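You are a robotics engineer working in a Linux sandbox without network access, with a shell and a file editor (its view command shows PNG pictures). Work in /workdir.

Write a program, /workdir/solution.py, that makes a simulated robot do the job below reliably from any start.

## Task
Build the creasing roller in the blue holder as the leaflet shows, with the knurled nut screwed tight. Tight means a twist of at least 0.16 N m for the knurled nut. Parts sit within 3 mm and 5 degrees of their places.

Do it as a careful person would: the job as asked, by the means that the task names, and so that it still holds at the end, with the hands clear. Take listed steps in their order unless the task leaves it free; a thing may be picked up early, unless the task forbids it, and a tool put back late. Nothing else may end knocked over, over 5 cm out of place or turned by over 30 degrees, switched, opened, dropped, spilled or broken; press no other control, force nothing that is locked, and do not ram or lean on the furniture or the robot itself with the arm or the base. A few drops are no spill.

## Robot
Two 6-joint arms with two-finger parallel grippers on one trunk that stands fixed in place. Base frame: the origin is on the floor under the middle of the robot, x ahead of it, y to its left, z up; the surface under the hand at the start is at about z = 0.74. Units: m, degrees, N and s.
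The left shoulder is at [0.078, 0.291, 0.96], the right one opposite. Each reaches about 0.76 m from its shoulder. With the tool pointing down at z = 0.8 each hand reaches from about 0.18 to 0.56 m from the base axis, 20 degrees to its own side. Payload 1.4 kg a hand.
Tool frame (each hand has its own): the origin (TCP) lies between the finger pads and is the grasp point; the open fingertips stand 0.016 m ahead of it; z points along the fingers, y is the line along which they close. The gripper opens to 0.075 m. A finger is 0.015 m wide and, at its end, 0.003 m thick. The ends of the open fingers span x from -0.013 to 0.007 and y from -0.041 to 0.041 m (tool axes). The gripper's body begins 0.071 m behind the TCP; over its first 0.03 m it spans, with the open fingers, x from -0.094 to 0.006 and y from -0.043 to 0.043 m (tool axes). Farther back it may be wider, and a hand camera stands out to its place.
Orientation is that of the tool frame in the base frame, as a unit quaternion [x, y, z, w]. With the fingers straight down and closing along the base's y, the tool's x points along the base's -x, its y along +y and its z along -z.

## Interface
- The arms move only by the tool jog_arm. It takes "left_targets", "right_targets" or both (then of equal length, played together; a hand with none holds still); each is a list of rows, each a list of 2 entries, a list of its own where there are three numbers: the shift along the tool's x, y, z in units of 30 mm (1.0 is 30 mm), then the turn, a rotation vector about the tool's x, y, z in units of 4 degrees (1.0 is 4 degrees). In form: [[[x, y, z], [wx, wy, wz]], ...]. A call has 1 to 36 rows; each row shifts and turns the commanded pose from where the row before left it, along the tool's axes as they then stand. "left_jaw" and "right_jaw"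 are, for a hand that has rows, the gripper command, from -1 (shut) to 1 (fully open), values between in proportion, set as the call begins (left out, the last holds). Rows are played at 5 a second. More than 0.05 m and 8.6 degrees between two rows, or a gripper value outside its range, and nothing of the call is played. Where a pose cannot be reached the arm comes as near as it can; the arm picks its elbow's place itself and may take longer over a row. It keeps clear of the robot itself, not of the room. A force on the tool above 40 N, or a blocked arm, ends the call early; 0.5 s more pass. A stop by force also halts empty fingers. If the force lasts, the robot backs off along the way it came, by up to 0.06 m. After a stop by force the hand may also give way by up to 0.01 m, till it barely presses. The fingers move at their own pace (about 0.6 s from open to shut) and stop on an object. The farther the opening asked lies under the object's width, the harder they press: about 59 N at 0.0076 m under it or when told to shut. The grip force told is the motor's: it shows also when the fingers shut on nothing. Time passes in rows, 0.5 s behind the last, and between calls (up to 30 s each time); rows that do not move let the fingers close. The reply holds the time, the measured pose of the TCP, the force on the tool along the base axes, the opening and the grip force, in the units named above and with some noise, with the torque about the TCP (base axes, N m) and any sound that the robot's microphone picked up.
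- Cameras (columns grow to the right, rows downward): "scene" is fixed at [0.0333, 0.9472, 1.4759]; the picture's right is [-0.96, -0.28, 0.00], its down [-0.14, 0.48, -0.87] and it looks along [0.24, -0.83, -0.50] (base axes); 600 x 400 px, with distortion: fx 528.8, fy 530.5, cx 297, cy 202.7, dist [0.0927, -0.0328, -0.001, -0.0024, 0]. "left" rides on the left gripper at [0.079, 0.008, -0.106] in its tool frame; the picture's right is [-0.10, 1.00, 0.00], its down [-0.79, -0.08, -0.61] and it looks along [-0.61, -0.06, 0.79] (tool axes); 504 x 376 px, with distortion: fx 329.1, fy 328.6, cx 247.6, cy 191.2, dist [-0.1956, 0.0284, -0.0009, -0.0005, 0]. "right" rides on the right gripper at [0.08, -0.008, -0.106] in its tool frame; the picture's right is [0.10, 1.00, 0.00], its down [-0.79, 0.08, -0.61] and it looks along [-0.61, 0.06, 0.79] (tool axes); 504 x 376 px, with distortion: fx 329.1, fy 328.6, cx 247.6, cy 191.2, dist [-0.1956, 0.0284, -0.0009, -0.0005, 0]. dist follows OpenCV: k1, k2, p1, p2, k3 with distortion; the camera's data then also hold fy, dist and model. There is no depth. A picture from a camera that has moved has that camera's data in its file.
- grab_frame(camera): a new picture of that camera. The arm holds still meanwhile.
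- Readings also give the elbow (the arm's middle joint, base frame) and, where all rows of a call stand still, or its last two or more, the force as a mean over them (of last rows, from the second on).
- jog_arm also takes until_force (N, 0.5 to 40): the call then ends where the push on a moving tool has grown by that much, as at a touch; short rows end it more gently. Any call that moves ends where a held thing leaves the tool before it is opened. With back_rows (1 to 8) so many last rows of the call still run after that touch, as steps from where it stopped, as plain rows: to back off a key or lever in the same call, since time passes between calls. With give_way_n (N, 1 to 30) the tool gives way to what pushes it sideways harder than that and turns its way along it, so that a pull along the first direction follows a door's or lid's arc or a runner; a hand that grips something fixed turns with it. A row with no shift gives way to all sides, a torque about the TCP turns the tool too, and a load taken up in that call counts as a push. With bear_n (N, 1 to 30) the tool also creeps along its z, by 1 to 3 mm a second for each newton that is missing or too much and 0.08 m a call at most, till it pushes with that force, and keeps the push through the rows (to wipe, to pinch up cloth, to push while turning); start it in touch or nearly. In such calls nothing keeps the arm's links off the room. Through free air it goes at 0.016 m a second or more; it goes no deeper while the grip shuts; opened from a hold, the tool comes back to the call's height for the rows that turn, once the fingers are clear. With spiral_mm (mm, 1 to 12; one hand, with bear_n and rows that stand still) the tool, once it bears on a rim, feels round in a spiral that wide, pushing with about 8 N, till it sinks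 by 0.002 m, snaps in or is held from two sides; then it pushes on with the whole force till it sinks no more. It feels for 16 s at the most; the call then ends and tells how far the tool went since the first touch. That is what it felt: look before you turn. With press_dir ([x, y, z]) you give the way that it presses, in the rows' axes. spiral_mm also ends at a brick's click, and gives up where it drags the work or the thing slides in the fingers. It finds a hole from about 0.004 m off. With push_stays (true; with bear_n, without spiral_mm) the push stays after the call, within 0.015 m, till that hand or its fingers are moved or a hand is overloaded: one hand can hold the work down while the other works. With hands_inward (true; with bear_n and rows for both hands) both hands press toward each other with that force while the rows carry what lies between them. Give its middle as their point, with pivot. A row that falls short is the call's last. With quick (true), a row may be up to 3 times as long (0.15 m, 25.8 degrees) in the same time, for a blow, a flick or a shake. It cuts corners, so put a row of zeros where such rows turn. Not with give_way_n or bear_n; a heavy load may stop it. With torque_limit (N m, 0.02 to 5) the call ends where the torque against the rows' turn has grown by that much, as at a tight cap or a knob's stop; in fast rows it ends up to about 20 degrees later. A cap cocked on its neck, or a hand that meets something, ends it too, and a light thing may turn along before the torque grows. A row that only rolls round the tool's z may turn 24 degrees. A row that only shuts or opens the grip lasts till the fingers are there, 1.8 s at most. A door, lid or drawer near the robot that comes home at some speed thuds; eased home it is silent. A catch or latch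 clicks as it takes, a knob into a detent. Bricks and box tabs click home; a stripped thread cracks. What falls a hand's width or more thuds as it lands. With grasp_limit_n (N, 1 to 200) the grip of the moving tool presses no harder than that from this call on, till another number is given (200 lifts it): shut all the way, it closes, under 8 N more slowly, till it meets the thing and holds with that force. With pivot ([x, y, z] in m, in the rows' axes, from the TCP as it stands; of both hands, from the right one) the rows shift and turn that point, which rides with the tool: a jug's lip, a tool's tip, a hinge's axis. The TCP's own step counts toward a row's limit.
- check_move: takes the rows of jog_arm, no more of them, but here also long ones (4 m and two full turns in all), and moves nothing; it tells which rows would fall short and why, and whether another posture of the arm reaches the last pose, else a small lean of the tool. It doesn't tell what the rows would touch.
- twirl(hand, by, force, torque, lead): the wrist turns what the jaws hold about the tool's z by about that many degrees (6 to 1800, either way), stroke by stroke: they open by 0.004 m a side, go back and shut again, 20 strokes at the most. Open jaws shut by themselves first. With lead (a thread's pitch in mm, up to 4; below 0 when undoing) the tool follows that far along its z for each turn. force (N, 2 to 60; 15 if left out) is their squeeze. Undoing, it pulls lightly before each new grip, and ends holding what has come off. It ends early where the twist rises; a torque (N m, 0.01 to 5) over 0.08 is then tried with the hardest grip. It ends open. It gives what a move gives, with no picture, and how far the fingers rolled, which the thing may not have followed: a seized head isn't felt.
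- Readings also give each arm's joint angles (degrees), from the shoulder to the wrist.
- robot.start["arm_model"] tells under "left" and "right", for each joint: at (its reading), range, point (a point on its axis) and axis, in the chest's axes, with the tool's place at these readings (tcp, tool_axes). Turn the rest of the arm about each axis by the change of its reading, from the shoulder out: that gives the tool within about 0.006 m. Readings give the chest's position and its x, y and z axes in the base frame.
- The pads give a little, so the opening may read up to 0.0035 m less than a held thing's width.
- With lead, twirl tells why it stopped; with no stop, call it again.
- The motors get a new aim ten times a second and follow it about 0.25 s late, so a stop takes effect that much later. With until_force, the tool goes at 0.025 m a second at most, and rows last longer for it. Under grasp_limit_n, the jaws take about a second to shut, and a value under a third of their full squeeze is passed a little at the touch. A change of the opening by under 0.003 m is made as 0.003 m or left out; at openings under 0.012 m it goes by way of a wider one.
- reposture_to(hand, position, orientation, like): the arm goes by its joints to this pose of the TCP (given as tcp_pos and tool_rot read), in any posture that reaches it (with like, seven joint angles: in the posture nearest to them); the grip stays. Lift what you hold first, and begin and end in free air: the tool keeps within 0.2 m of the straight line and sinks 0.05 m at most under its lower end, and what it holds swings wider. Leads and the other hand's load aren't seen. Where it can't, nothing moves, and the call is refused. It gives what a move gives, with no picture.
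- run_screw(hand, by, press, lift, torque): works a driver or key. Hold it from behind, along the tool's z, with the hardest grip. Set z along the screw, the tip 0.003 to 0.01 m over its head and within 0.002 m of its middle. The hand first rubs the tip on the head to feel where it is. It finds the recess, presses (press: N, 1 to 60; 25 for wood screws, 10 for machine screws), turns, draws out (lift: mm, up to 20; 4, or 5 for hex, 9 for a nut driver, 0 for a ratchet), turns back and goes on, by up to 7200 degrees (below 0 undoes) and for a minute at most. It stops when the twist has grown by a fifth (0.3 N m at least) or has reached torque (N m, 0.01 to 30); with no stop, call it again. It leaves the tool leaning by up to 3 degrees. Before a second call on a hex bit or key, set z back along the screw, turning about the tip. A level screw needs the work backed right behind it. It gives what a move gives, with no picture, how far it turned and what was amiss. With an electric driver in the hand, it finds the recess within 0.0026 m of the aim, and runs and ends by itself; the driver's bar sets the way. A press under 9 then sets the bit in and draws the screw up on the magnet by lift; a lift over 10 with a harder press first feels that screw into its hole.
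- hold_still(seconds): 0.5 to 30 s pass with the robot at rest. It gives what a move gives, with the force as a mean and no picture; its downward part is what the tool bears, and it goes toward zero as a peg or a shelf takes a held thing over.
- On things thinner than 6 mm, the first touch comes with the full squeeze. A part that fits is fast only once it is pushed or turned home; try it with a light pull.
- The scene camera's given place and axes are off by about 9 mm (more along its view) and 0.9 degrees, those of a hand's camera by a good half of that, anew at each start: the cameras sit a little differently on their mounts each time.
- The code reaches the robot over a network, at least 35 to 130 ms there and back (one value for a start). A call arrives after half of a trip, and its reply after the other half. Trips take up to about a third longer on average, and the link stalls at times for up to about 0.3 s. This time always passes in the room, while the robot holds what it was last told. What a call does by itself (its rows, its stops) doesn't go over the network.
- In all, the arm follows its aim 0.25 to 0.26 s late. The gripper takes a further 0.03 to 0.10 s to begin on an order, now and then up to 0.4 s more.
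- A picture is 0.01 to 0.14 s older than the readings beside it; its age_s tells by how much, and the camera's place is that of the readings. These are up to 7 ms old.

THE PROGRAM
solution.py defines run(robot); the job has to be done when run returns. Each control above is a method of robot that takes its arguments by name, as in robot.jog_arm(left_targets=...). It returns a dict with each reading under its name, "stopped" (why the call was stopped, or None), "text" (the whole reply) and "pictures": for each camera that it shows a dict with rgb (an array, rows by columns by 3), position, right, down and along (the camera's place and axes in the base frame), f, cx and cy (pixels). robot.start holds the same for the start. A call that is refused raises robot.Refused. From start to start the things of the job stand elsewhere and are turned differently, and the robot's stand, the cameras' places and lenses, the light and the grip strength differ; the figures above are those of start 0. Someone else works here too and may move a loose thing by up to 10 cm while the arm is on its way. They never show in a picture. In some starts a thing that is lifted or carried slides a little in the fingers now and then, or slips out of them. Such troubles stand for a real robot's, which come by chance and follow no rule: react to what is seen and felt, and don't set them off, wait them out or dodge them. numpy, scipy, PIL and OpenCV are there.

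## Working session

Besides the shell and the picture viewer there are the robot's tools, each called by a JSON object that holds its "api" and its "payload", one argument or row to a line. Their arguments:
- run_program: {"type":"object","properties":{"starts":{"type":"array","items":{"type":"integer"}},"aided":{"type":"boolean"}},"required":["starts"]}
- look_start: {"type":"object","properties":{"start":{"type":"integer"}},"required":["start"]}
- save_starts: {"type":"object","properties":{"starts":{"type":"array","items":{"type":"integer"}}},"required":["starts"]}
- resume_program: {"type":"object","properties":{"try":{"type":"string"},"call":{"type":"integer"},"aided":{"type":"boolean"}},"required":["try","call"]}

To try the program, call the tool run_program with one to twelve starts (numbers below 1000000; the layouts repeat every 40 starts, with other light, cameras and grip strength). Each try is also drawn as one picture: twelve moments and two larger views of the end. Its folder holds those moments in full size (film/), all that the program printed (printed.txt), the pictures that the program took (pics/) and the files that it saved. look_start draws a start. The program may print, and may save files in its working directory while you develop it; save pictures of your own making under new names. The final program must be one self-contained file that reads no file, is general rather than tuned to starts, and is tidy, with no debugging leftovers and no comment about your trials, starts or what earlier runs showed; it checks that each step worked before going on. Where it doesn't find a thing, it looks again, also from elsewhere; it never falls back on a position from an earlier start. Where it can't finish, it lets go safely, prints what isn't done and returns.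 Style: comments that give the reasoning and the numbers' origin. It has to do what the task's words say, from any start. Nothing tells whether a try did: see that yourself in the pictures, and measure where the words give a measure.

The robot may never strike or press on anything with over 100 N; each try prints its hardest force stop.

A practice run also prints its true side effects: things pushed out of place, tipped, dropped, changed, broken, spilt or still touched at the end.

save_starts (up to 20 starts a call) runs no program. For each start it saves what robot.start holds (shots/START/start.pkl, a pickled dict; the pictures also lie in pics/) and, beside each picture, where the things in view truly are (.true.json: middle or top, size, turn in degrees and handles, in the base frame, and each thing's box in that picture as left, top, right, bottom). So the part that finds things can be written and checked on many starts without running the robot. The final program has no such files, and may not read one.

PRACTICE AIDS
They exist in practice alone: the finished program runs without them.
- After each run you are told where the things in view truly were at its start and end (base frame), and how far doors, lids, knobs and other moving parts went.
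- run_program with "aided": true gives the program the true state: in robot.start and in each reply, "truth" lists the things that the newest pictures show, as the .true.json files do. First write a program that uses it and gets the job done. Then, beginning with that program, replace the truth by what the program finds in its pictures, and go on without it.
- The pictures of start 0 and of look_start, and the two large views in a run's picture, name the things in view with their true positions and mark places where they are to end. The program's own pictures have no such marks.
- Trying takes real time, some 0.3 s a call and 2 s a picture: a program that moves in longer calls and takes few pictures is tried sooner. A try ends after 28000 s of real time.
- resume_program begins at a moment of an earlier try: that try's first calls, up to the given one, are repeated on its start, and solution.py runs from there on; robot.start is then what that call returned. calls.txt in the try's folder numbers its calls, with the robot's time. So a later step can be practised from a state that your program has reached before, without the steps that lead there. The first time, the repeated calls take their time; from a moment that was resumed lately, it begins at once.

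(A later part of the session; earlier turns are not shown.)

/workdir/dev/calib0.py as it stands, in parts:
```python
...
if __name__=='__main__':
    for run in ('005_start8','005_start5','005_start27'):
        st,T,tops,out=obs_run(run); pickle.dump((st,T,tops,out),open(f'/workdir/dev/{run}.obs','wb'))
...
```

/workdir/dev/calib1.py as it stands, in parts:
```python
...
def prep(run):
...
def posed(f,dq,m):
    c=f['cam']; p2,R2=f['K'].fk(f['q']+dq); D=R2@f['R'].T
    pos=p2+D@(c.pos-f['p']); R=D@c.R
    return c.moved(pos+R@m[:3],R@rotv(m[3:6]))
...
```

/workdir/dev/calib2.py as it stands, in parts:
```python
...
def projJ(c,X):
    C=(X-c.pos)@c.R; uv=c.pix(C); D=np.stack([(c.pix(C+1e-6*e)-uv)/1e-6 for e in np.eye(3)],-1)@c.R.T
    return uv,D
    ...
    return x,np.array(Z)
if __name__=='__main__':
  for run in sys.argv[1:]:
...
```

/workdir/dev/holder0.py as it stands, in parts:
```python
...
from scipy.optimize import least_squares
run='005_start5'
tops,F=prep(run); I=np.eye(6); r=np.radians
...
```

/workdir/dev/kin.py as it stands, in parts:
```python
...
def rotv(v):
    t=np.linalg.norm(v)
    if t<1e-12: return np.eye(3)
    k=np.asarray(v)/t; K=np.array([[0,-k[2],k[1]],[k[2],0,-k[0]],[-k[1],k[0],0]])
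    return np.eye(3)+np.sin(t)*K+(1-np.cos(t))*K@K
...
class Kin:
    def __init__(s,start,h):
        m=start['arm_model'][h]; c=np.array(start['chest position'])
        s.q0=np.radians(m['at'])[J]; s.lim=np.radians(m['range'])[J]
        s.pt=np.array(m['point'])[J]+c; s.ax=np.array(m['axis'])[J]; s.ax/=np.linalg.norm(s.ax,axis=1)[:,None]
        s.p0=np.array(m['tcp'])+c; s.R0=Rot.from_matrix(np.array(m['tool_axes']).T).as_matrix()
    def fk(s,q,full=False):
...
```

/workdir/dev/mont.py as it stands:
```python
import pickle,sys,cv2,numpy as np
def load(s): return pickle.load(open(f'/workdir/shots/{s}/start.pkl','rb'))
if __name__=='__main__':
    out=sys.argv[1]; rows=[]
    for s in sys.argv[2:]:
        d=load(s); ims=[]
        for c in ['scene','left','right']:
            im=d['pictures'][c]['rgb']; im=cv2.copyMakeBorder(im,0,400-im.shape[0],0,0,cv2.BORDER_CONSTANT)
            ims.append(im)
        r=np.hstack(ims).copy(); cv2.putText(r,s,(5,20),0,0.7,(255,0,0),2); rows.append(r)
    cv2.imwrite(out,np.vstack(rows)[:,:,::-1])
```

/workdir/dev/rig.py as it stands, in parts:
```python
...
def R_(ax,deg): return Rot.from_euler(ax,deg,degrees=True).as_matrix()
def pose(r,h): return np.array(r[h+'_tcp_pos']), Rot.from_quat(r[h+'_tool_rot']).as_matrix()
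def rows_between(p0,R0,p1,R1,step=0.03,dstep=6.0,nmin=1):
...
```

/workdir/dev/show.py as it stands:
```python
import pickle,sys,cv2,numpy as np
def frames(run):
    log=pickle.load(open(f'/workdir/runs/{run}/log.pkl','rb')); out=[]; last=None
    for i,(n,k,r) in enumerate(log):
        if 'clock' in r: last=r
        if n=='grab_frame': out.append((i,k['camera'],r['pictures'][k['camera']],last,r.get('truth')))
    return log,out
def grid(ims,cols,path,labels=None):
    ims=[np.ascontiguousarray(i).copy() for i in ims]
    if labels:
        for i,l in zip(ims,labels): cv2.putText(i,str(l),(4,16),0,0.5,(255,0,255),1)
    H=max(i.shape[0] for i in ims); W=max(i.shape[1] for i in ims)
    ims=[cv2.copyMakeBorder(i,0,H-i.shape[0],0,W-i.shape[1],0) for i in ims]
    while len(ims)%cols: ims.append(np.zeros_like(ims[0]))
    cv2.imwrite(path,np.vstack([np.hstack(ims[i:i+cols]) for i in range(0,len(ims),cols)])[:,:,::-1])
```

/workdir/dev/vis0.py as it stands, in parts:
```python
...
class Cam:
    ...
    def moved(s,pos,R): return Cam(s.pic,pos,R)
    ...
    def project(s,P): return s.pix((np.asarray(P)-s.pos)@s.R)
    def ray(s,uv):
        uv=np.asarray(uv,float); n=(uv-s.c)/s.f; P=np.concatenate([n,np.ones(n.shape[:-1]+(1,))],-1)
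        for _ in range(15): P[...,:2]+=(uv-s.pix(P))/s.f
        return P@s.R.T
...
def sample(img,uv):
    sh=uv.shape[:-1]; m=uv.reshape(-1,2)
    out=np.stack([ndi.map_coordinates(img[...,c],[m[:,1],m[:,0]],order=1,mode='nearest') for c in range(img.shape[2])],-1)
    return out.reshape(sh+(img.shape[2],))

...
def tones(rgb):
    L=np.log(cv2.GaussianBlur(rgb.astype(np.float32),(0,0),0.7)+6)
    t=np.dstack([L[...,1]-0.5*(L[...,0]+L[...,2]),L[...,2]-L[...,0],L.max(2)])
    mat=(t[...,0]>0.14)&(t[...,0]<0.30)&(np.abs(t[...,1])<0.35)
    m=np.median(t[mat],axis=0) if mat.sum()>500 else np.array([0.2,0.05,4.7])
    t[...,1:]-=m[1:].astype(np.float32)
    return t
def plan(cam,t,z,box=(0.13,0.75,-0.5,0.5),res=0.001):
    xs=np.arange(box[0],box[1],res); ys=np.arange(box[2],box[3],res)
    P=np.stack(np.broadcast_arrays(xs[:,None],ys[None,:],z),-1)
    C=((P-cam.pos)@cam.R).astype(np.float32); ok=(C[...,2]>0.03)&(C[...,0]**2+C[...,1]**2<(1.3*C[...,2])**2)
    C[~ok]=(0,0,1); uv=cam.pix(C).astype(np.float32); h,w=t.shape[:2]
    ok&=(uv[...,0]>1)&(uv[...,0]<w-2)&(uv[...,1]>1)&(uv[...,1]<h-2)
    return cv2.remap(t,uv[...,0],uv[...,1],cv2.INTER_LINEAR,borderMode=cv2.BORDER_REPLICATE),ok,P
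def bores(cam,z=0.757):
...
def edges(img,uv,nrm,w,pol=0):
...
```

View /workdir/v/a.png

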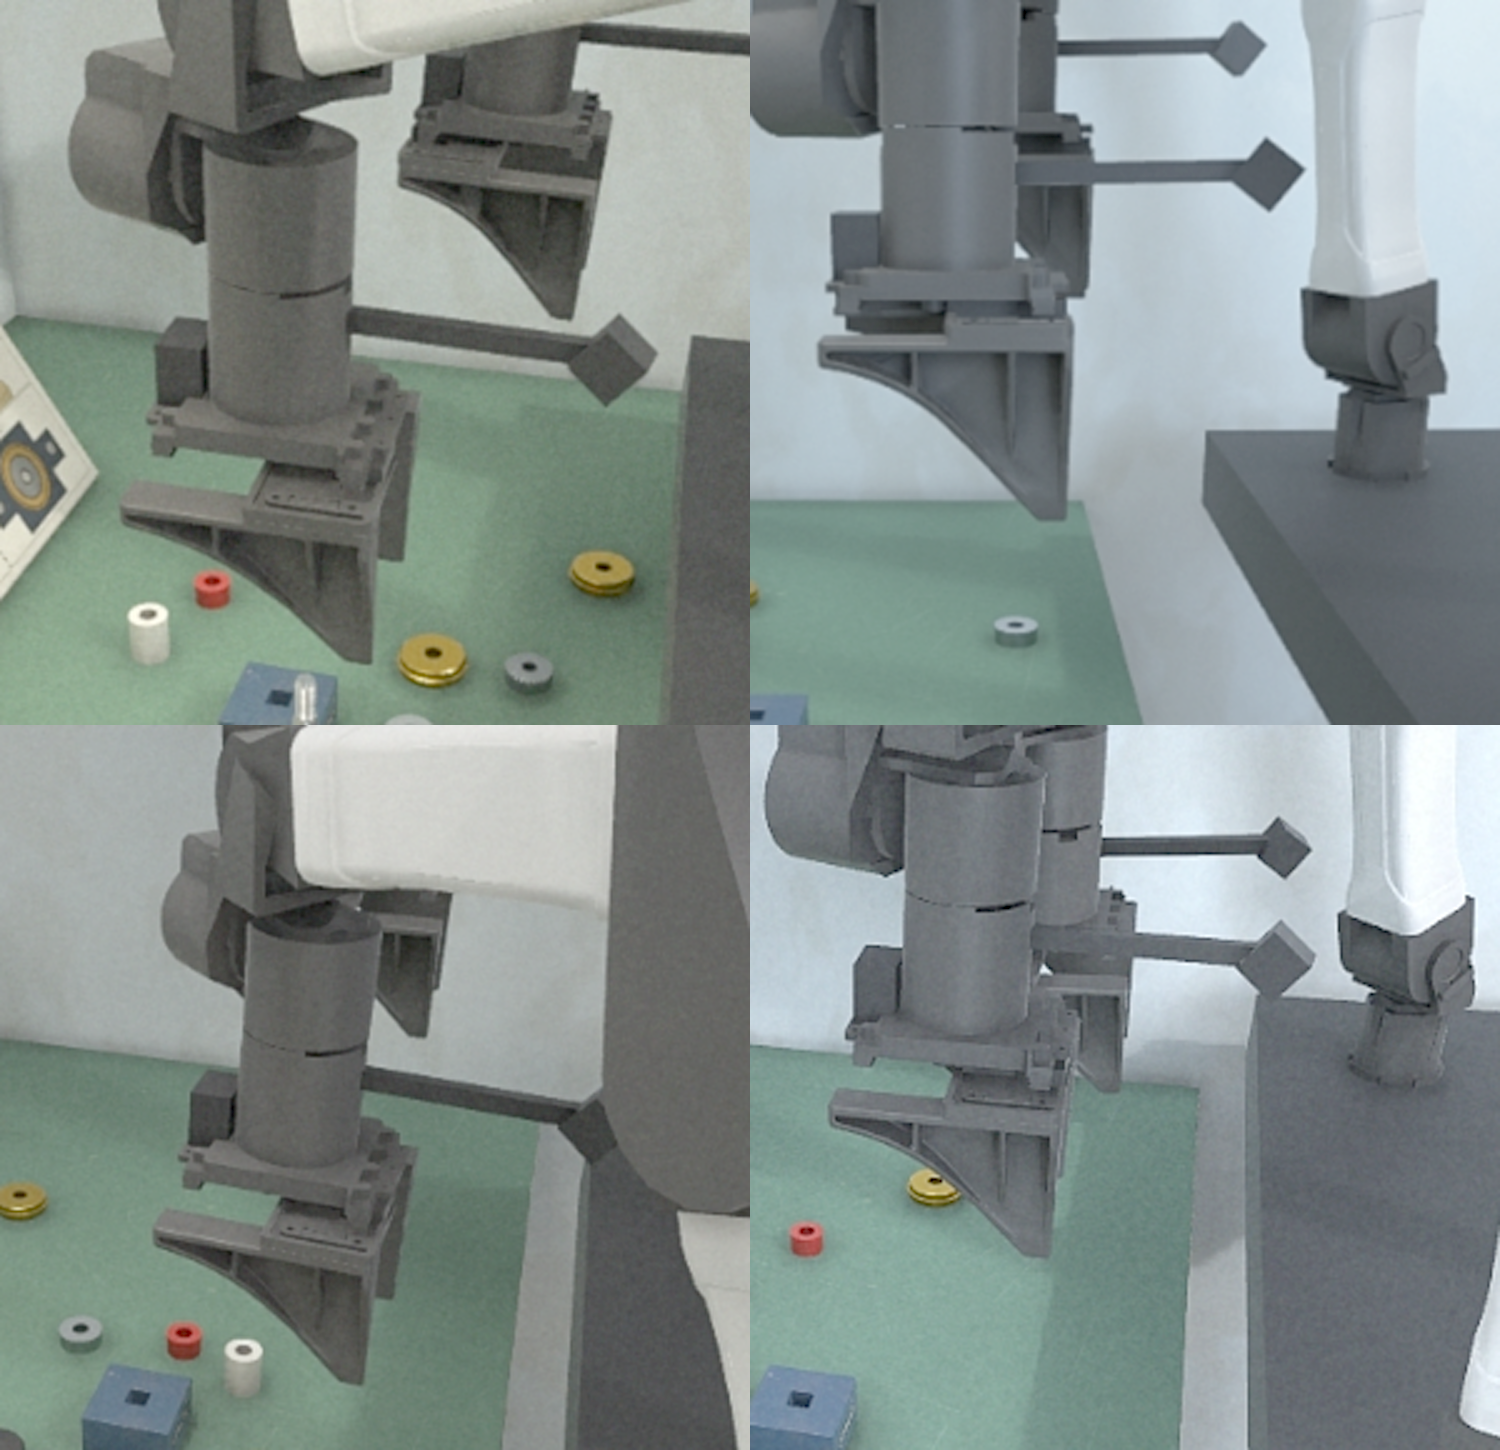

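```bash
cd /workdir; cat > dev/lay2.py <<'E'
import sys; sys.path.insert(0,'/workdir/dev')
from show import *
from vis0 import *
from mont import load
import json
np.set_printoptions(precision=2,suppress=True,linewidth=170)
L=pickle.load(open('/workdir/dev/layouts.pkl','rb')); stats={}
for s in range(40):
    d=load(s); est=[]
    for c in ['scene','left','right']:
        cam=Cam(d['pictures'][c]); t=tones(cam.rgb); im,ok,P=plan(cam,t,0.768,(0.25,0.62,-0.25,0.25),0.002)
        m=(ok&(im[...,1]>0.2)&(im[...,0]<0.12)).astype(np.uint8); m=cv2.morphologyEx(cv2.morphologyEx(m,cv2.MORPH_CLOSE,np.ones((3,3))),cv2.MORPH_OPEN,np.ones((5,5)))
        lab,n=ndi.label(m)
        if n:
            a=ndi.sum(m,lab,range(1,n+1)); k=a.argmax()
            if 700<a[k]<3000: est.append(P[lab==k+1].mean(0)[:2])
            if c!='scene' and a[k]>700: stats.setdefault('holder',[]).append([*np.median(im[lab==k+1],axis=0),0,0])
        if c!='scene':
            B,_,_=bores(cam)
            for th in L[s]['things']:
                if any(k in th['name'] for k in('wheel','spacer','collar','nut')):
                    bb=[b for b in B if np.linalg.norm(b['p'][:2]-th['centre'][:2])<0.02 and b['sd'][0]<0.04]
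                    if bb: b=max(bb,key=lambda b:b['score']); stats.setdefault(th['name'],[]).append([*b['face'],b['score'],b['sd'][2]])
                if th['name']=='spindle block':
                    uv=cam.project(np.array([*th['centre'][:2],0.77])+[[-.022,0,0],[0,.022,0],[0,-.022,0]])
                    if (uv>0).all() and (uv<[500,150]).all(): stats.setdefault('block',[]).append([*np.median(sample(t,uv),axis=0),0,0])
    h=np.median(est,axis=0) if est else None; L[s]['holder']=h
    print(s,None if h is None else (h.round(3),'%.3f %.3f'%(np.hypot(h[0]-0.06,h[1]-0.3),np.hypot(h[0]-0.06,h[1]+0.3))),end=' | ')
pickle.dump(L,open('/workdir/dev/layouts.pkl','wb')); print()
for k,v in stats.items(): print(k,len(v),*np.percentile(v,[0,5,50,95,100],axis=0).T,sep='  ')
E
python3 dev/lay2.py
```

```text
0 (array([ 0.39, -0.01]), '0.457 0.440') | 1 (array([ 0.48, -0.  ]), '0.519 0.514') | 2 (array([0.49, 0.09]), '0.480 0.583') | 3 (array([ 0.37, -0.04]), '0.464 0.405') | 4 (array([0.43, 0.1 ]), '0.420 0.547') | 5 (array([ 0.38, -0.  ]), '0.441 0.439') | 6 (array([0.43, 0.07]), '0.439 0.526') | 7 (array([0.37, 0.01]), '0.425 0.442') | 8 (array([ 0.38, -0.04]), '0.467 0.415') | 9 (array([ 0.43, -0.03]), '0.496 0.458') | 10 (array([ 0.48, -0.05]), '0.546 0.484') | 11 (array([0.43, 0.13]), '0.410 0.570') | 12 (array([0.39, 0.01]), '0.439 0.453') | 13 (array([ 0.39, -0.1 ]), '0.523 0.386') | 14 (array([0.43, 0.07]), '0.431 0.523') | 15 (array([0.49, 0.07]), '0.492 0.566') | 16 (array([0.4 , 0.08]), '0.403 0.508') | 17 (array([0.47, 0.05]), '0.479 0.534') | 18 (array([0.38, 0.  ]), '0.435 0.438') | 19 (array([0.43, 0.11]), '0.418 0.556') | 20 (array([ 0.5 , -0.06]), '0.564 0.499') | 21 (array([ 0.39, -0.05]), '0.485 0.415') | 22 (array([0.42, 0.05]), '0.442 0.504') | 23 (array([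 0.48, -0.03]), '0.536 0.503') | 24 (array([0.37, 0.01]), '0.419 0.439') | 25 (array([0.46, 0.01]), '0.490 0.504') | 26 (array([ 0.38, -0.  ]), '0.439 0.438') | 27 (array([0.39, 0.  ]), '0.447 0.448') | 28 (array([ 0.47, -0.03]), '0.529 0.491') | 29 (array([ 0.39, -0.01]), '0.456 0.437') | 30 (array([0.42, 0.12]), '0.401 0.549') | 31 (array([0.45, 0.01]), '0.487 0.495') | 32 (array([0.37, 0.01]), '0.425 0.441') | 33 (array([0.38, 0.04]), '0.412 0.463') | 34 (array([0.44, 0.03]), '0.461 0.503') | 35 (array([ 0.44, -0.07]), '0.536 0.445') | 36 (array([ 0.43, -0.11]), '0.556 0.420') | 37 (array([ 0.44, -0.06]), '0.523 0.450') | 38 (array([0.47, 0.04]), '0.484 0.532') | 39 (array([0.45, 0.02]), '0.479 0.502') | 
holder  47  [-0.01  0.    0.02  0.04  0.05]  [0.24 0.25 0.29 0.33 0.34]  [-0.22 -0.14 -0.04  0.05  0.08]  [0. 0. 0. 0. 0.]  [0. 0. 0. 0. 0.]
creasing wheel  60  [0.01 0.33 0.38 0.41 0.42]  [-1.35 -1.32 -1.26 -1.09 -0.2 ]  [-0.04  0.16  0.37  0.53  0.64]  [0.93 1.07 1.4  1.68 1.84]  [0.   0.01 0.02 0.05 0.12]
block  16  [0.   0.02 0.04 0.06 0.07]  [-0.64 -0.63 -0.58 -0.31 -0.2 ]  [0.07 0.1  0.47 0.59 0.61]  [0. 0. 0. 0. 0.]  [0. 0. 0. 0. 0.]
feed wheel  45  [-0.03 -0.02 -0.    0.02  0.03]  [-0.13 -0.12 -0.1  -0.09 -0.08]  [-0.8  -0.74 -0.64 -0.51 -0.48]  [0.73 0.78 1.35 1.78 1.94]  [0.01 0.02 0.03 0.08 0.11]
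long spacer  37  [-0.    0.    0.02  0.04  0.05]  [-0.19 -0.18 -0.15 -0.06 -0.03]  [0.31 0.42 0.55 0.68 0.71]  [0.31 0.51 1.07 1.37 1.46]  [0.   0.01 0.01 0.03 0.18]
steel collar  35  [-0.01 -0.    0.02  0.04  0.05]  [-0.23 -0.13 -0.08 -0.03 -0.01]  [0.13 0.23 0.39 0.6  0.67]  [0.9  1.01 1.23 1.56 1.73]  [0.   0.01 0.01 0.04 0.16]
knurled nut  38  [-0.02 -0.01  0.01  0.03  0.04]  [-0.1  -0.09 -0.06  0.02  0.03]  [-0.2  -0.05  0.19  0.35  0.39]  [0.38 0.76 1.25 1.65 1.8 ]  [0.02 0.02 0.05 0.07 0.08]
short spacer  27  [-0.46 -0.43 -0.38 -0.31 -0.29]  [-1.13 -1.13 -1.03 -0.85 -0.81]  [0.07 0.28 0.37 0.45 0.47]  [0.67 0.86 1.24 1.58 1.68]  [0.01 0.01 0.02 0.06 0.08]
```

```bash
cd /workdir; cat > dev/calib3.py <<'E'
from calib1 import *
from calib2 import projJ
# generic linear twist model on top of offsets
def fit3(tops,F,basis,prior,tw,twp,sf,spx=0.1,tag=''):
    n=len(tops); k=len(prior); m=len(twp); K=k+6+m; x=np.zeros(2*K+2*n); pr=np.r_[prior,[0.004]*3,[0.006]*3,twp]; pr=np.r_[pr,pr,[0.0003]*2*n]
    for it in range(7):
        H=np.diag(1/pr**2); g=-x/pr**2; L=tops.copy(); L[:,:2]+=x[2*K:].reshape(n,2); E=[]; ll=0; Z=[]
        for f in F:
            o=0 if f['h']=='left' else K; B=basis(f); c=posed(f,B@x[o:o+k],x[o+k:o+k+6]); X=L[f['k']]
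            T=tw(f,c) if m else np.zeros((6,0)); t=T@x[o+k+6:o+K]; c=c.moved(c.pos+t[:3],rotv(t[3:])@c.R)
            uv,D=projJ(c,X); e=(f['uv']-uv).ravel()
            Jt=np.concatenate([-D,np.cross(D,(X-c.pos)[:,None])],2).reshape(-1,6)
            Jq=Jt@np.vstack([np.cross(f['A'],c.pos-f['P']).T,f['A'].T])
            Jx=np.zeros((len(e),len(x))); Jx[:,o:o+k]=Jq@B; Jx[:,o+k:o+k+3]=Jt[:,:3]@c.R; Jx[:,o+k+3:o+k+6]=Jt[:,3:]@c.R; Jx[:,o+k+6:o+K]=Jt@T
            for i,kk in enumerate(f['k']): Jx[2*i:2*i+2,2*K+2*kk:2*K+2*kk+2]=D[i,:,:2]
            S=np.diag(f.get('var',np.ones(len(e)))*spx**2)+(Jq*sf**2)@Jq.T; W=np.linalg.inv(S)
            z=(sf**2)*(Jq.T@W@e); e2=e-Jq@z; Z.append(z)
            if it>1: f['var']=1+(e2/(3*spx))**2
            H+=Jx.T@W@Jx; g+=Jx.T@W@e; E.append(e2); ll+=e@W@e+np.linalg.slogdet(S)[1]
        x+=np.linalg.solve(H,g)
    for f in F: f.pop('var')
    E=np.concatenate(E); ll+=np.linalg.slogdet(H)[1]+2*np.log(pr).sum()+((x/pr)**2).sum()
    print(tag,'rms',E.std().round(3),'nll',round(ll),'frame sd',np.degrees(np.std(Z,axis=0)))
    return x,K
def geom(f,c):
    cols=[]
    for j in range(6):
        a=f['A'][j]; u=np.array([1.,0,0]) if j==0 else np.cross(a,f['A'][j-1] if abs(a@f['A'][j-1])<0.9 else f['P'][j]-f['P'][j-1]); u/=np.linalg.norm(u); v=np.cross(a,u)
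        for w in (u,v): cols.append(np.r_[np.cross(w,c.pos-f['P'][j]),w])
    return np.array(cols).T
def trans(f,c):
    cols=[np.r_[e,0,0,0] for e in np.eye(3)]
    for j in (1,2,3): d=f['P'][j+1]-f['P'][j]; cols.append(np.r_[d/np.linalg.norm(d),0,0,0])
    return np.array(cols).T
I=np.eye(6); r=np.radians
for run in sys.argv[1:]:
    tops,F=prep(run); print(run); qm={h:np.mean([f['q'] for f in F if f['h']==h],axis=0) for h in('left','right')}
    b0=lambda f:np.hstack([I,np.diag(f['tau']),np.diag(f['dir'])]); p0=[0.03]*6+[0.002]*3+[0.01]*3+[0.002]*6
    for sf in ([.05]*6,[.03]*6):
        sf=r(sf)
        fit3(tops,F,b0,p0,None,[],sf,tag='base')
        x,K=fit3(tops,F,b0,p0,geom,[0.004]*12,sf,tag='twist'); 
        x,K=fit3(tops,F,b0,p0,trans,[0.002]*6,sf,tag='trans');
        x,K=fit3(tops,F,lambda f:np.hstack([b0(f),np.diag(f['q']-qm[f['h']])]),p0+[0.01]*6,None,[],sf,tag='gain'); print('     gain%',x[18:24]*100,x[K+18:K+24]*100)
        x,K=fit3(tops,F,lambda f:np.hstack([b0(f),np.diag(np.sin(f['q'])),np.diag(np.cos(f['q']))]),p0+[0.01]*12,None,[],sf,tag='sincos')
        x,K=fit3(tops,F,lambda f:np.hstack([b0(f),np.diag(np.sin(f['q'])),np.diag(np.cos(f['q']))]),p0+[0.01]*12,lambda f,c:np.hstack([geom(f,c),trans(f,c)]),[0.004]*12+[0.002]*6,sf,tag='all')
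E
cd dev; python3 calib3.py 005_start8 005_start5 005_start27
cat > tips0.py <<'E'
from show import *
from vis0 import *
from mont import load
from rig import pose
np.set_printoptions(precision=2,suppress=True,linewidth=170)
def apex(cam,uv0,win=26):
    t=tones(cam.rgb); u0,v0=np.round(uv0).astype(int)
    sub=cv2.GaussianBlur(t[v0-win:v0+win+20,u0-win:u0+win],(0,0),0.8); m=(sub[...,0]<0.12)&(sub[...,2]<-0.15)
    lab,n=ndi.label(m); ids=[i for i in np.unique(lab[-1]) if i]
    if not ids: return None
    k=max(ids,key=lambda i:(lab==i).sum()); vv,uu=np.nonzero(lab==k); top=vv.min()
    if top<3 or (vv==top+5).sum()>13: return None
    u=uu[vv<=top+2].mean()+u0-win; v=float(top+v0-win)
    around=sample(t,np.array([u,v])+np.array([[0,-6],[-9,0],[9,0],[-12,5],[12,5]]))
    if around[:,0].min()<0.13: return None
    G=cv2.GaussianBlur(cam.rgb[...,1].astype(np.float32),(0,0),0.6)[...,None]
    for _ in range(2):
        off,_s=edges(G,np.array([[u-1,v],[u,v],[u+1,v]]),np.tile([0.,-1],(3,1)),3,1); v-=off.mean()
        off,_s=edges(G,np.array([[u-4,v+3],[u-4,v+4],[u+4,v+3],[u+4,v+4]]),np.array([[-1.,0],[-1,0],[1,0],[1,0]]),3,1); u+=(off[2:].mean()-off[:2].mean())/2
    return np.array([u,v])
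if __name__=='__main__':
    out=[]
    for s in range(40):
        d=load(s)
        for h in('left','right'):
            cam=Cam(d['pictures'][h]); m=d['arm_model'][h]; p=np.array(d[h+'_tcp_pos']); R=np.array(m['tool_axes']).T
            a=[apex(cam,cam.project(p+R@[0.006,sg*0.039,0.016])) for sg in(-1,1)]
            if a[0] is None or a[1] is None: continue
            rays=[cam.ray(x)@R for x in a]; c=(cam.pos-p)@R
            rays=[x/np.hypot(x[0],x[2]) for x in rays]; k=0.079/(rays[1][1]-rays[0][1])
            out.append([*(c+k*(rays[0]+rays[1])/2)*1e3*[1,1 if h=='left' else -1,1],np.degrees(np.arctan2(rays[1][0]-rays[0][0],rays[1][1]-rays[0][1]))])
    out=np.array(out); print(len(out),out.mean(0),np.median(out,axis=0),out.std(0),out.min(0),out.max(0))
    for run in ('005_start8','005_start5','005_start27'):
        log,fr=frames(run)
        for i0 in (36,78):
            for i,h,pic,r,_ in fr[i0:i0+4]:
                cam=Cam(pic); p,R=pose(r,h); o=r[h+'_opening']
                a=[apex(cam,cam.project(p+R@[0.006,sg*(o/2+0.0015),0.016]),18 if o<0.03 else 26) for sg in(-1,1)]
                if a[0] is None or a[1] is None: continue
                rays=[cam.ray(x)@R for x in a]; rays=[x/np.hypot(x[0],x[2]) for x in rays]; print(run,h,o,round(rays[1][1]-rays[0][1],4),*a)
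E
python3 tips0.py
```

```text
005_start8
base rms 0.082 nll -1129 frame sd [0.06 0.05 0.04 0.05 0.07 0.05]
twist rms 0.075 nll -1333 frame sd [0.05 0.03 0.04 0.05 0.05 0.03]
trans rms 0.052 nll -1598 frame sd [0.05 0.04 0.03 0.02 0.04 0.04]
gain rms 0.079 nll -1159 frame sd [0.05 0.05 0.04 0.05 0.06 0.05]
     gain% [ 0.62 -0.42  0.11 -0.27 -0.75 -0.02] [-1.   -1.    0.13  1.07  1.12 -0.25]
sincos rms 0.078 nll -1154 frame sd [0.05 0.05 0.04 0.05 0.06 0.05]
all rms 0.043 nll -1730 frame sd [0.04 0.02 0.01 0.02 0.03 0.03]
base rms 0.111 nll -647 frame sd [0.06 0.03 0.04 0.03 0.06 0.03]
twist rms 0.102 nll -1155 frame sd [0.04 0.02 0.03 0.03 0.04 0.02]
trans rms 0.073 nll -1434 frame sd [0.05 0.03 0.02 0.02 0.03 0.03]
gain rms 0.113 nll -764 frame sd [0.05 0.03 0.03 0.03 0.05 0.03]
     gain% [ 0.65 -0.49  0.23 -0.32 -0.78  0.01] [-1.18 -1.54  0.    0.65  0.59 -0.26]
sincos rms 0.111 nll -769 frame sd [0.05 0.03 0.03 0.03 0.05 0.04]
all rms 0.052 nll -1781 frame sd [0.03 0.01 0.01 0.01 0.02 0.02]
005_start5
base rms 0.067 nll -1539 frame sd [0.05 0.04 0.04 0.04 0.04 0.05]
twist rms 0.056 nll -1758 frame sd [0.04 0.02 0.02 0.03 0.03 0.02]
trans rms 0.063 nll -1576 frame sd [0.05 0.04 0.04 0.03 0.04 0.05]
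gain rms 0.065 nll -1542 frame sd [0.05 0.04 0.04 0.03 0.04 0.04]
     gain% [ 0.31 -0.06  0.49  1.03 -0.16  0.1 ] [ 0.65  1.29 -0.07  0.12 -0.01  0.17]
sincos rms 0.065 nll -1541 frame sd [0.05 0.04 0.04 0.03 0.04 0.04]
all rms 0.051 nll -1788 frame sd [0.04 0.02 0.02 0.03 0.03 0.02]
base rms 0.086 nll -1279 frame sd [0.05 0.03 0.04 0.03 0.04 0.03]
twist rms 0.065 nll -1754 frame sd [0.04 0.01 0.02 0.03 0.03 0.02]
trans rms 0.082 nll -1340 frame sd [0.05 0.03 0.03 0.03 0.03 0.03]
gain rms 0.082 nll -1306 frame sd [0.04 0.03 0.04 0.03 0.04 0.03]
     gain% [ 0.3  -0.15  0.58  1.08 -0.23  0.11] [0.61 1.66 0.2  0.36 0.05 0.18]
sincos rms 0.081 nll -1328 frame sd [0.04 0.03 0.04 0.03 0.04 0.03]
all rms 0.056 nll -1840 frame sd [0.03 0.01 0.02 0.02 0.02 0.01]
005_start27
base rms 0.068 nll -1332 frame sd [0.05 0.03 0.02 0.02 0.03 0.04]
twist rms 0.051 nll -1506 frame sd [0.04 0.02 0.01 0.02 0.03 0.03]
trans rms 0.049 nll -1514 frame sd [0.04 0.03 0.02 0.02 0.02 0.03]
gain rms 0.065 nll -1344 frame sd [0.05 0.03 0.02 0.02 0.03 0.04]
     gain% [-0.17  0.15  0.19  0.18 -0.25 -0.01] [ 1.04  0.12 -0.5  -0.84 -0.39  0.29]
sincos rms 0.065 nll -1337 frame sd [0.05 0.03 0.02 0.02 0.03 0.04]
all rms 0.042 nll -1567 frame sd [0.03 0.02 0.01 0.01 0.02 0.02]
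base rms 0.087 nll -1311 frame sd [0.04 0.02 0.01 0.01 0.03 0.02]
twist rms 0.061 nll -1590 frame sd [0.03 0.01 0.01 0.01 0.02 0.02]
trans rms 0.064 nll -1544 frame sd [0.03 0.02 0.02 0.02 0.02 0.02]
gain rms 0.084 nll -1356 frame sd [0.04 0.02 0.01 0.01 0.02 0.02]
     gain% [-0.16  0.03  0.15  0.18 -0.31  0.01] [ 1.03  0.26 -0.1  -0.68 -0.65  0.32]
sincos rms 0.083 nll -1347 frame sd [0.03 0.02 0.01 0.01 0.02 0.02]
all rms 0.048 nll -1691 frame sd [0.03 0.01 0.01 0.01 0.02 0.01]
33 [ 5.52 -0.34 17.18 -0.09] [ 6.43 -0.95 16.86  0.01] [5.49 3.39 6.45 0.52] [-11.37  -7.91   0.3   -2.56] [15.29  7.63 29.6   0.39]
005_start8 left 0.075 0.546 [165.98 165.79] [342.83 150.65]
005_start8 left 0.056 0.4133 [186.68 163.82] [321.38 152.29]
005_start8 left 0.0379 0.2883 [206.49 162.17] [300.82 153.86]
005_start5 right 0.0191 0.1605 [221.43 150.34] [274.09 154.63]
005_start5 left 0.0559 0.4412 [190.8 160.2] [334.79 147.94]
005_start5 left 0.038 0.3024 [213.74 158.28] [312.94 149.64]
005_start27 right 0.0751 0.5661 [150.69 144.25] [333.96 160.81]
```

```bash
cd /workdir/dev; python3 - <<'E'
from tips0 import *
ims=[];lab=[]
for s in (0,1,2,3,4,5,6,7,8):
    d=load(s)
    for h in('left','right'):
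        cam=Cam(d['pictures'][h]); m=d['arm_model'][h]; p=np.array(d[h+'_tcp_pos']); R=np.array(m['tool_axes']).T
        for sg in(-1,1):
            uv=cam.project(p+R@[0.006,sg*0.039,0.016]); a=apex(cam,uv); u,v=np.round(uv).astype(int)
            im=cv2.resize(cam.rgb[v-28:v+28,u-28:u+28],None,fx=4,fy=4,interpolation=cv2.INTER_CUBIC); im=np.clip(im*1.5,0,255).astype(np.uint8)
            if a is not None: cv2.circle(im,tuple(np.round((a-[u-28,v-28]+0.5)*4).astype(int).tolist()),3,(255,0,0),-1)
            ims.append(im); lab.append(f'{s}{h[0]}')
grid(ims,8,'/workdir/v/a.png',lab)
E
```

```text
(no output)
```

View /workdir/v/a.png

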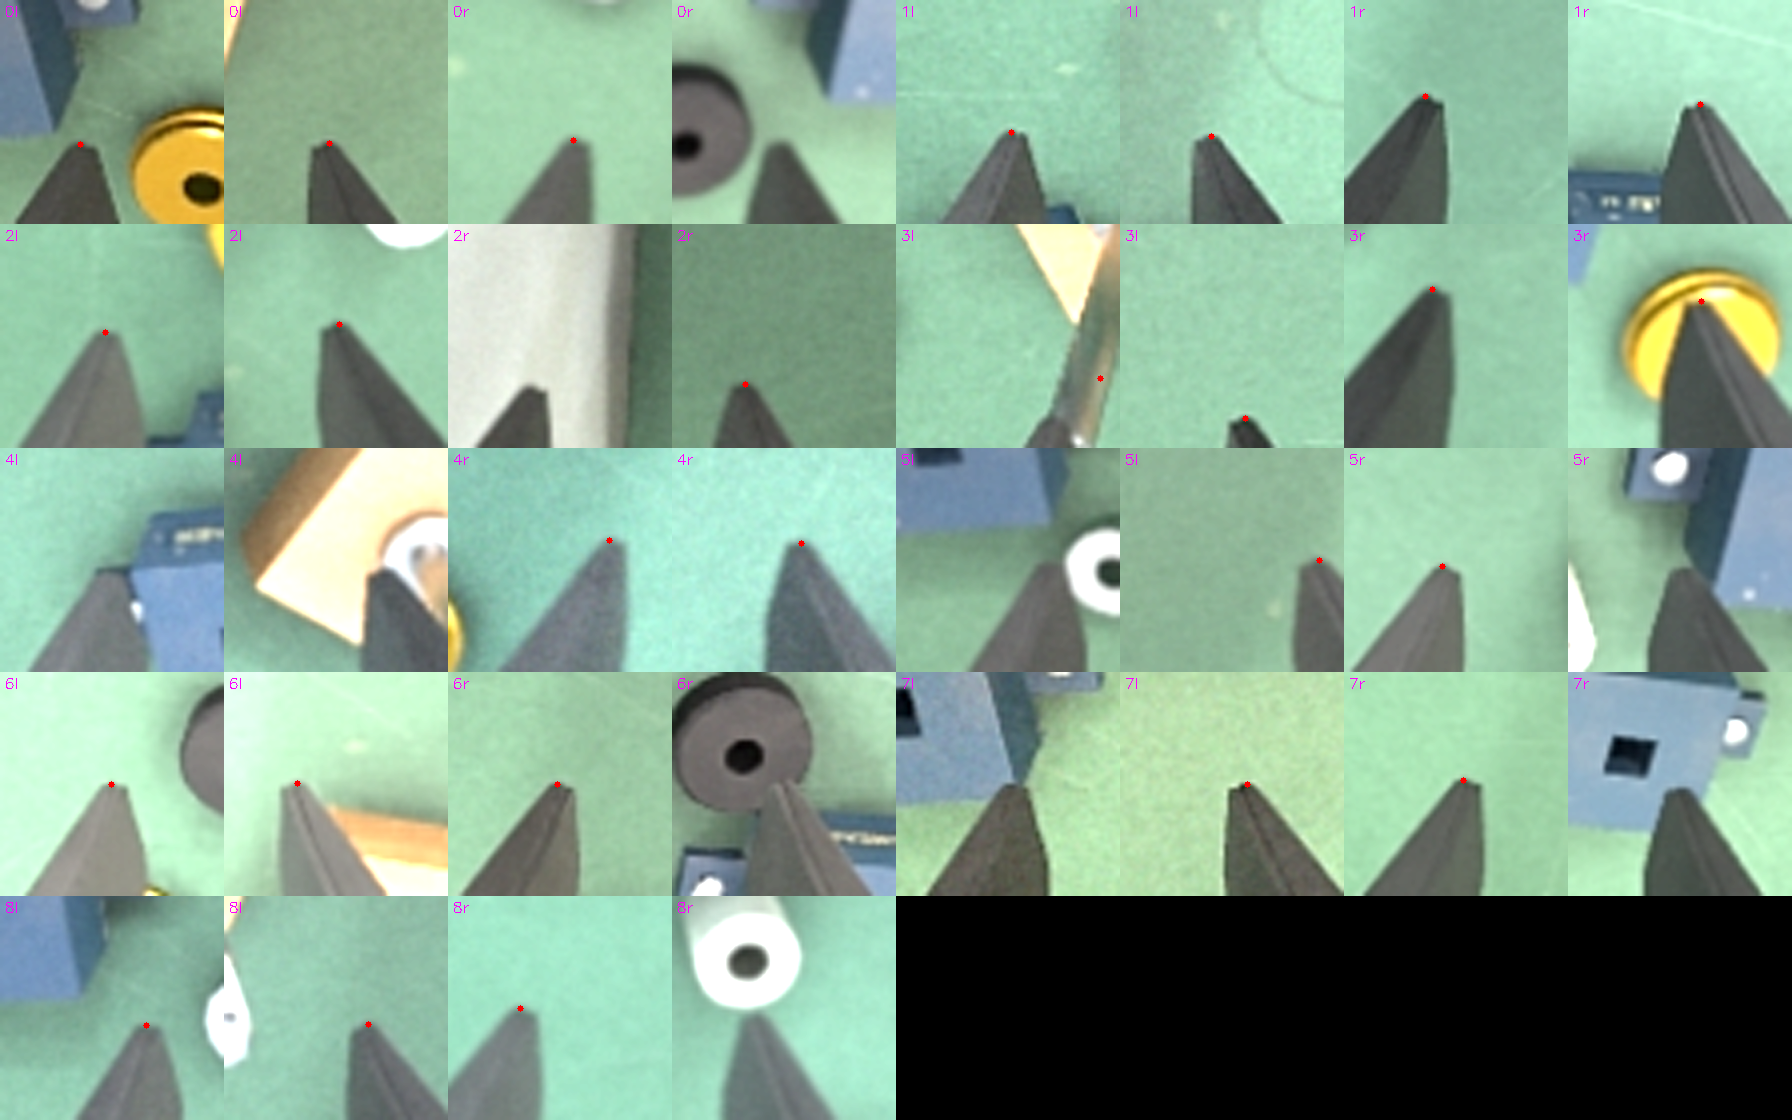

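```bash
cd /workdir/dev; python3 - <<'E'
from tips0 import *
def tri(obs):
    A=np.zeros((3,3)); b=np.zeros(3)
    for s,uv in obs:
        c=Cam(load(s)['pictures']['scene']); d=c.ray(np.array(uv,float)); d/=np.linalg.norm(d); M=np.eye(3)-np.outer(d,d); A+=M; b+=M@c.pos
    return np.linalg.solve(A,b)
print('shelf corner',tri([(23,(412,173)),(4,(450,109)),(5,(459,325)),(6,(443,118))]).round(3).tolist())
# draw hand model on a few scene pictures
ims=[]
for s,(x0,y0) in ((7,(170,0)),(23,(230,0))):
    d=load(s); cam=Cam(d['pictures']['scene']); im=cv2.resize(cam.rgb[y0:y0+290,x0:x0+370],None,fx=2.5,fy=2.5,interpolation=cv2.INTER_CUBIC); im=np.clip(255*(im/255.)**0.6,0,255).astype(np.uint8)
    p,R=pose(d,'left')
    def dot(P,c=(255,0,0)): cv2.circle(im,tuple(np.round((cam.project(P)-[x0,y0]+0.5)*2.5).astype(int).tolist()),3,c,-1)
    for x in np.arange(-0.12,0.121,0.02):
        for z in np.arange(-0.24,0.021,0.02): dot(p+R@[x,0,z],(255,0,0) if abs(x)>1e-6 and abs(z)>1e-6 else (0,0,255))
    for P in ([0.006,0.039,0.016],[0.006,0.07,-0.055],[-0.09,0.07,-0.055],[0.079,0.008,-0.106]): dot(p+R@P,(255,255,0))
    for y in np.arange(-0.45,0.46,0.05): dot(np.array([0.15,y,0.89]),(0,255,255)); dot(np.array([0.15,y,0.84]),(0,255,255))
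    ims.append(im)
grid(ims,2,'/workdir/v/a.png')
ims=[]
for s in (11,5,8,33):
    d=load(s); cam=Cam(d['pictures']['scene']); im,ok,P=plan(cam,cam.rgb,0.74,(0.1,0.95,-0.7,0.7),0.003); im[~ok]=0; ims.append(im)
    for x in np.arange(0.2,0.95,0.1): im[int((x-0.1)/0.003),::4]=(255,0,0)
    for y in np.arange(-0.6,0.7,0.2): im[::4,int((y+0.7)/0.003)]=(255,0,0)
grid(ims,4,'/workdir/v/b.png'); a=cv2.imread('/workdir/v/a.png'); b=cv2.imread('/workdir/v/b.png'); cv2.imwrite('/workdir/v/a.png',np.vstack([a,b[:,:a.shape[1]]]))
E
```

```text
shelf corner [0.154, -0.427, 0.848]
```

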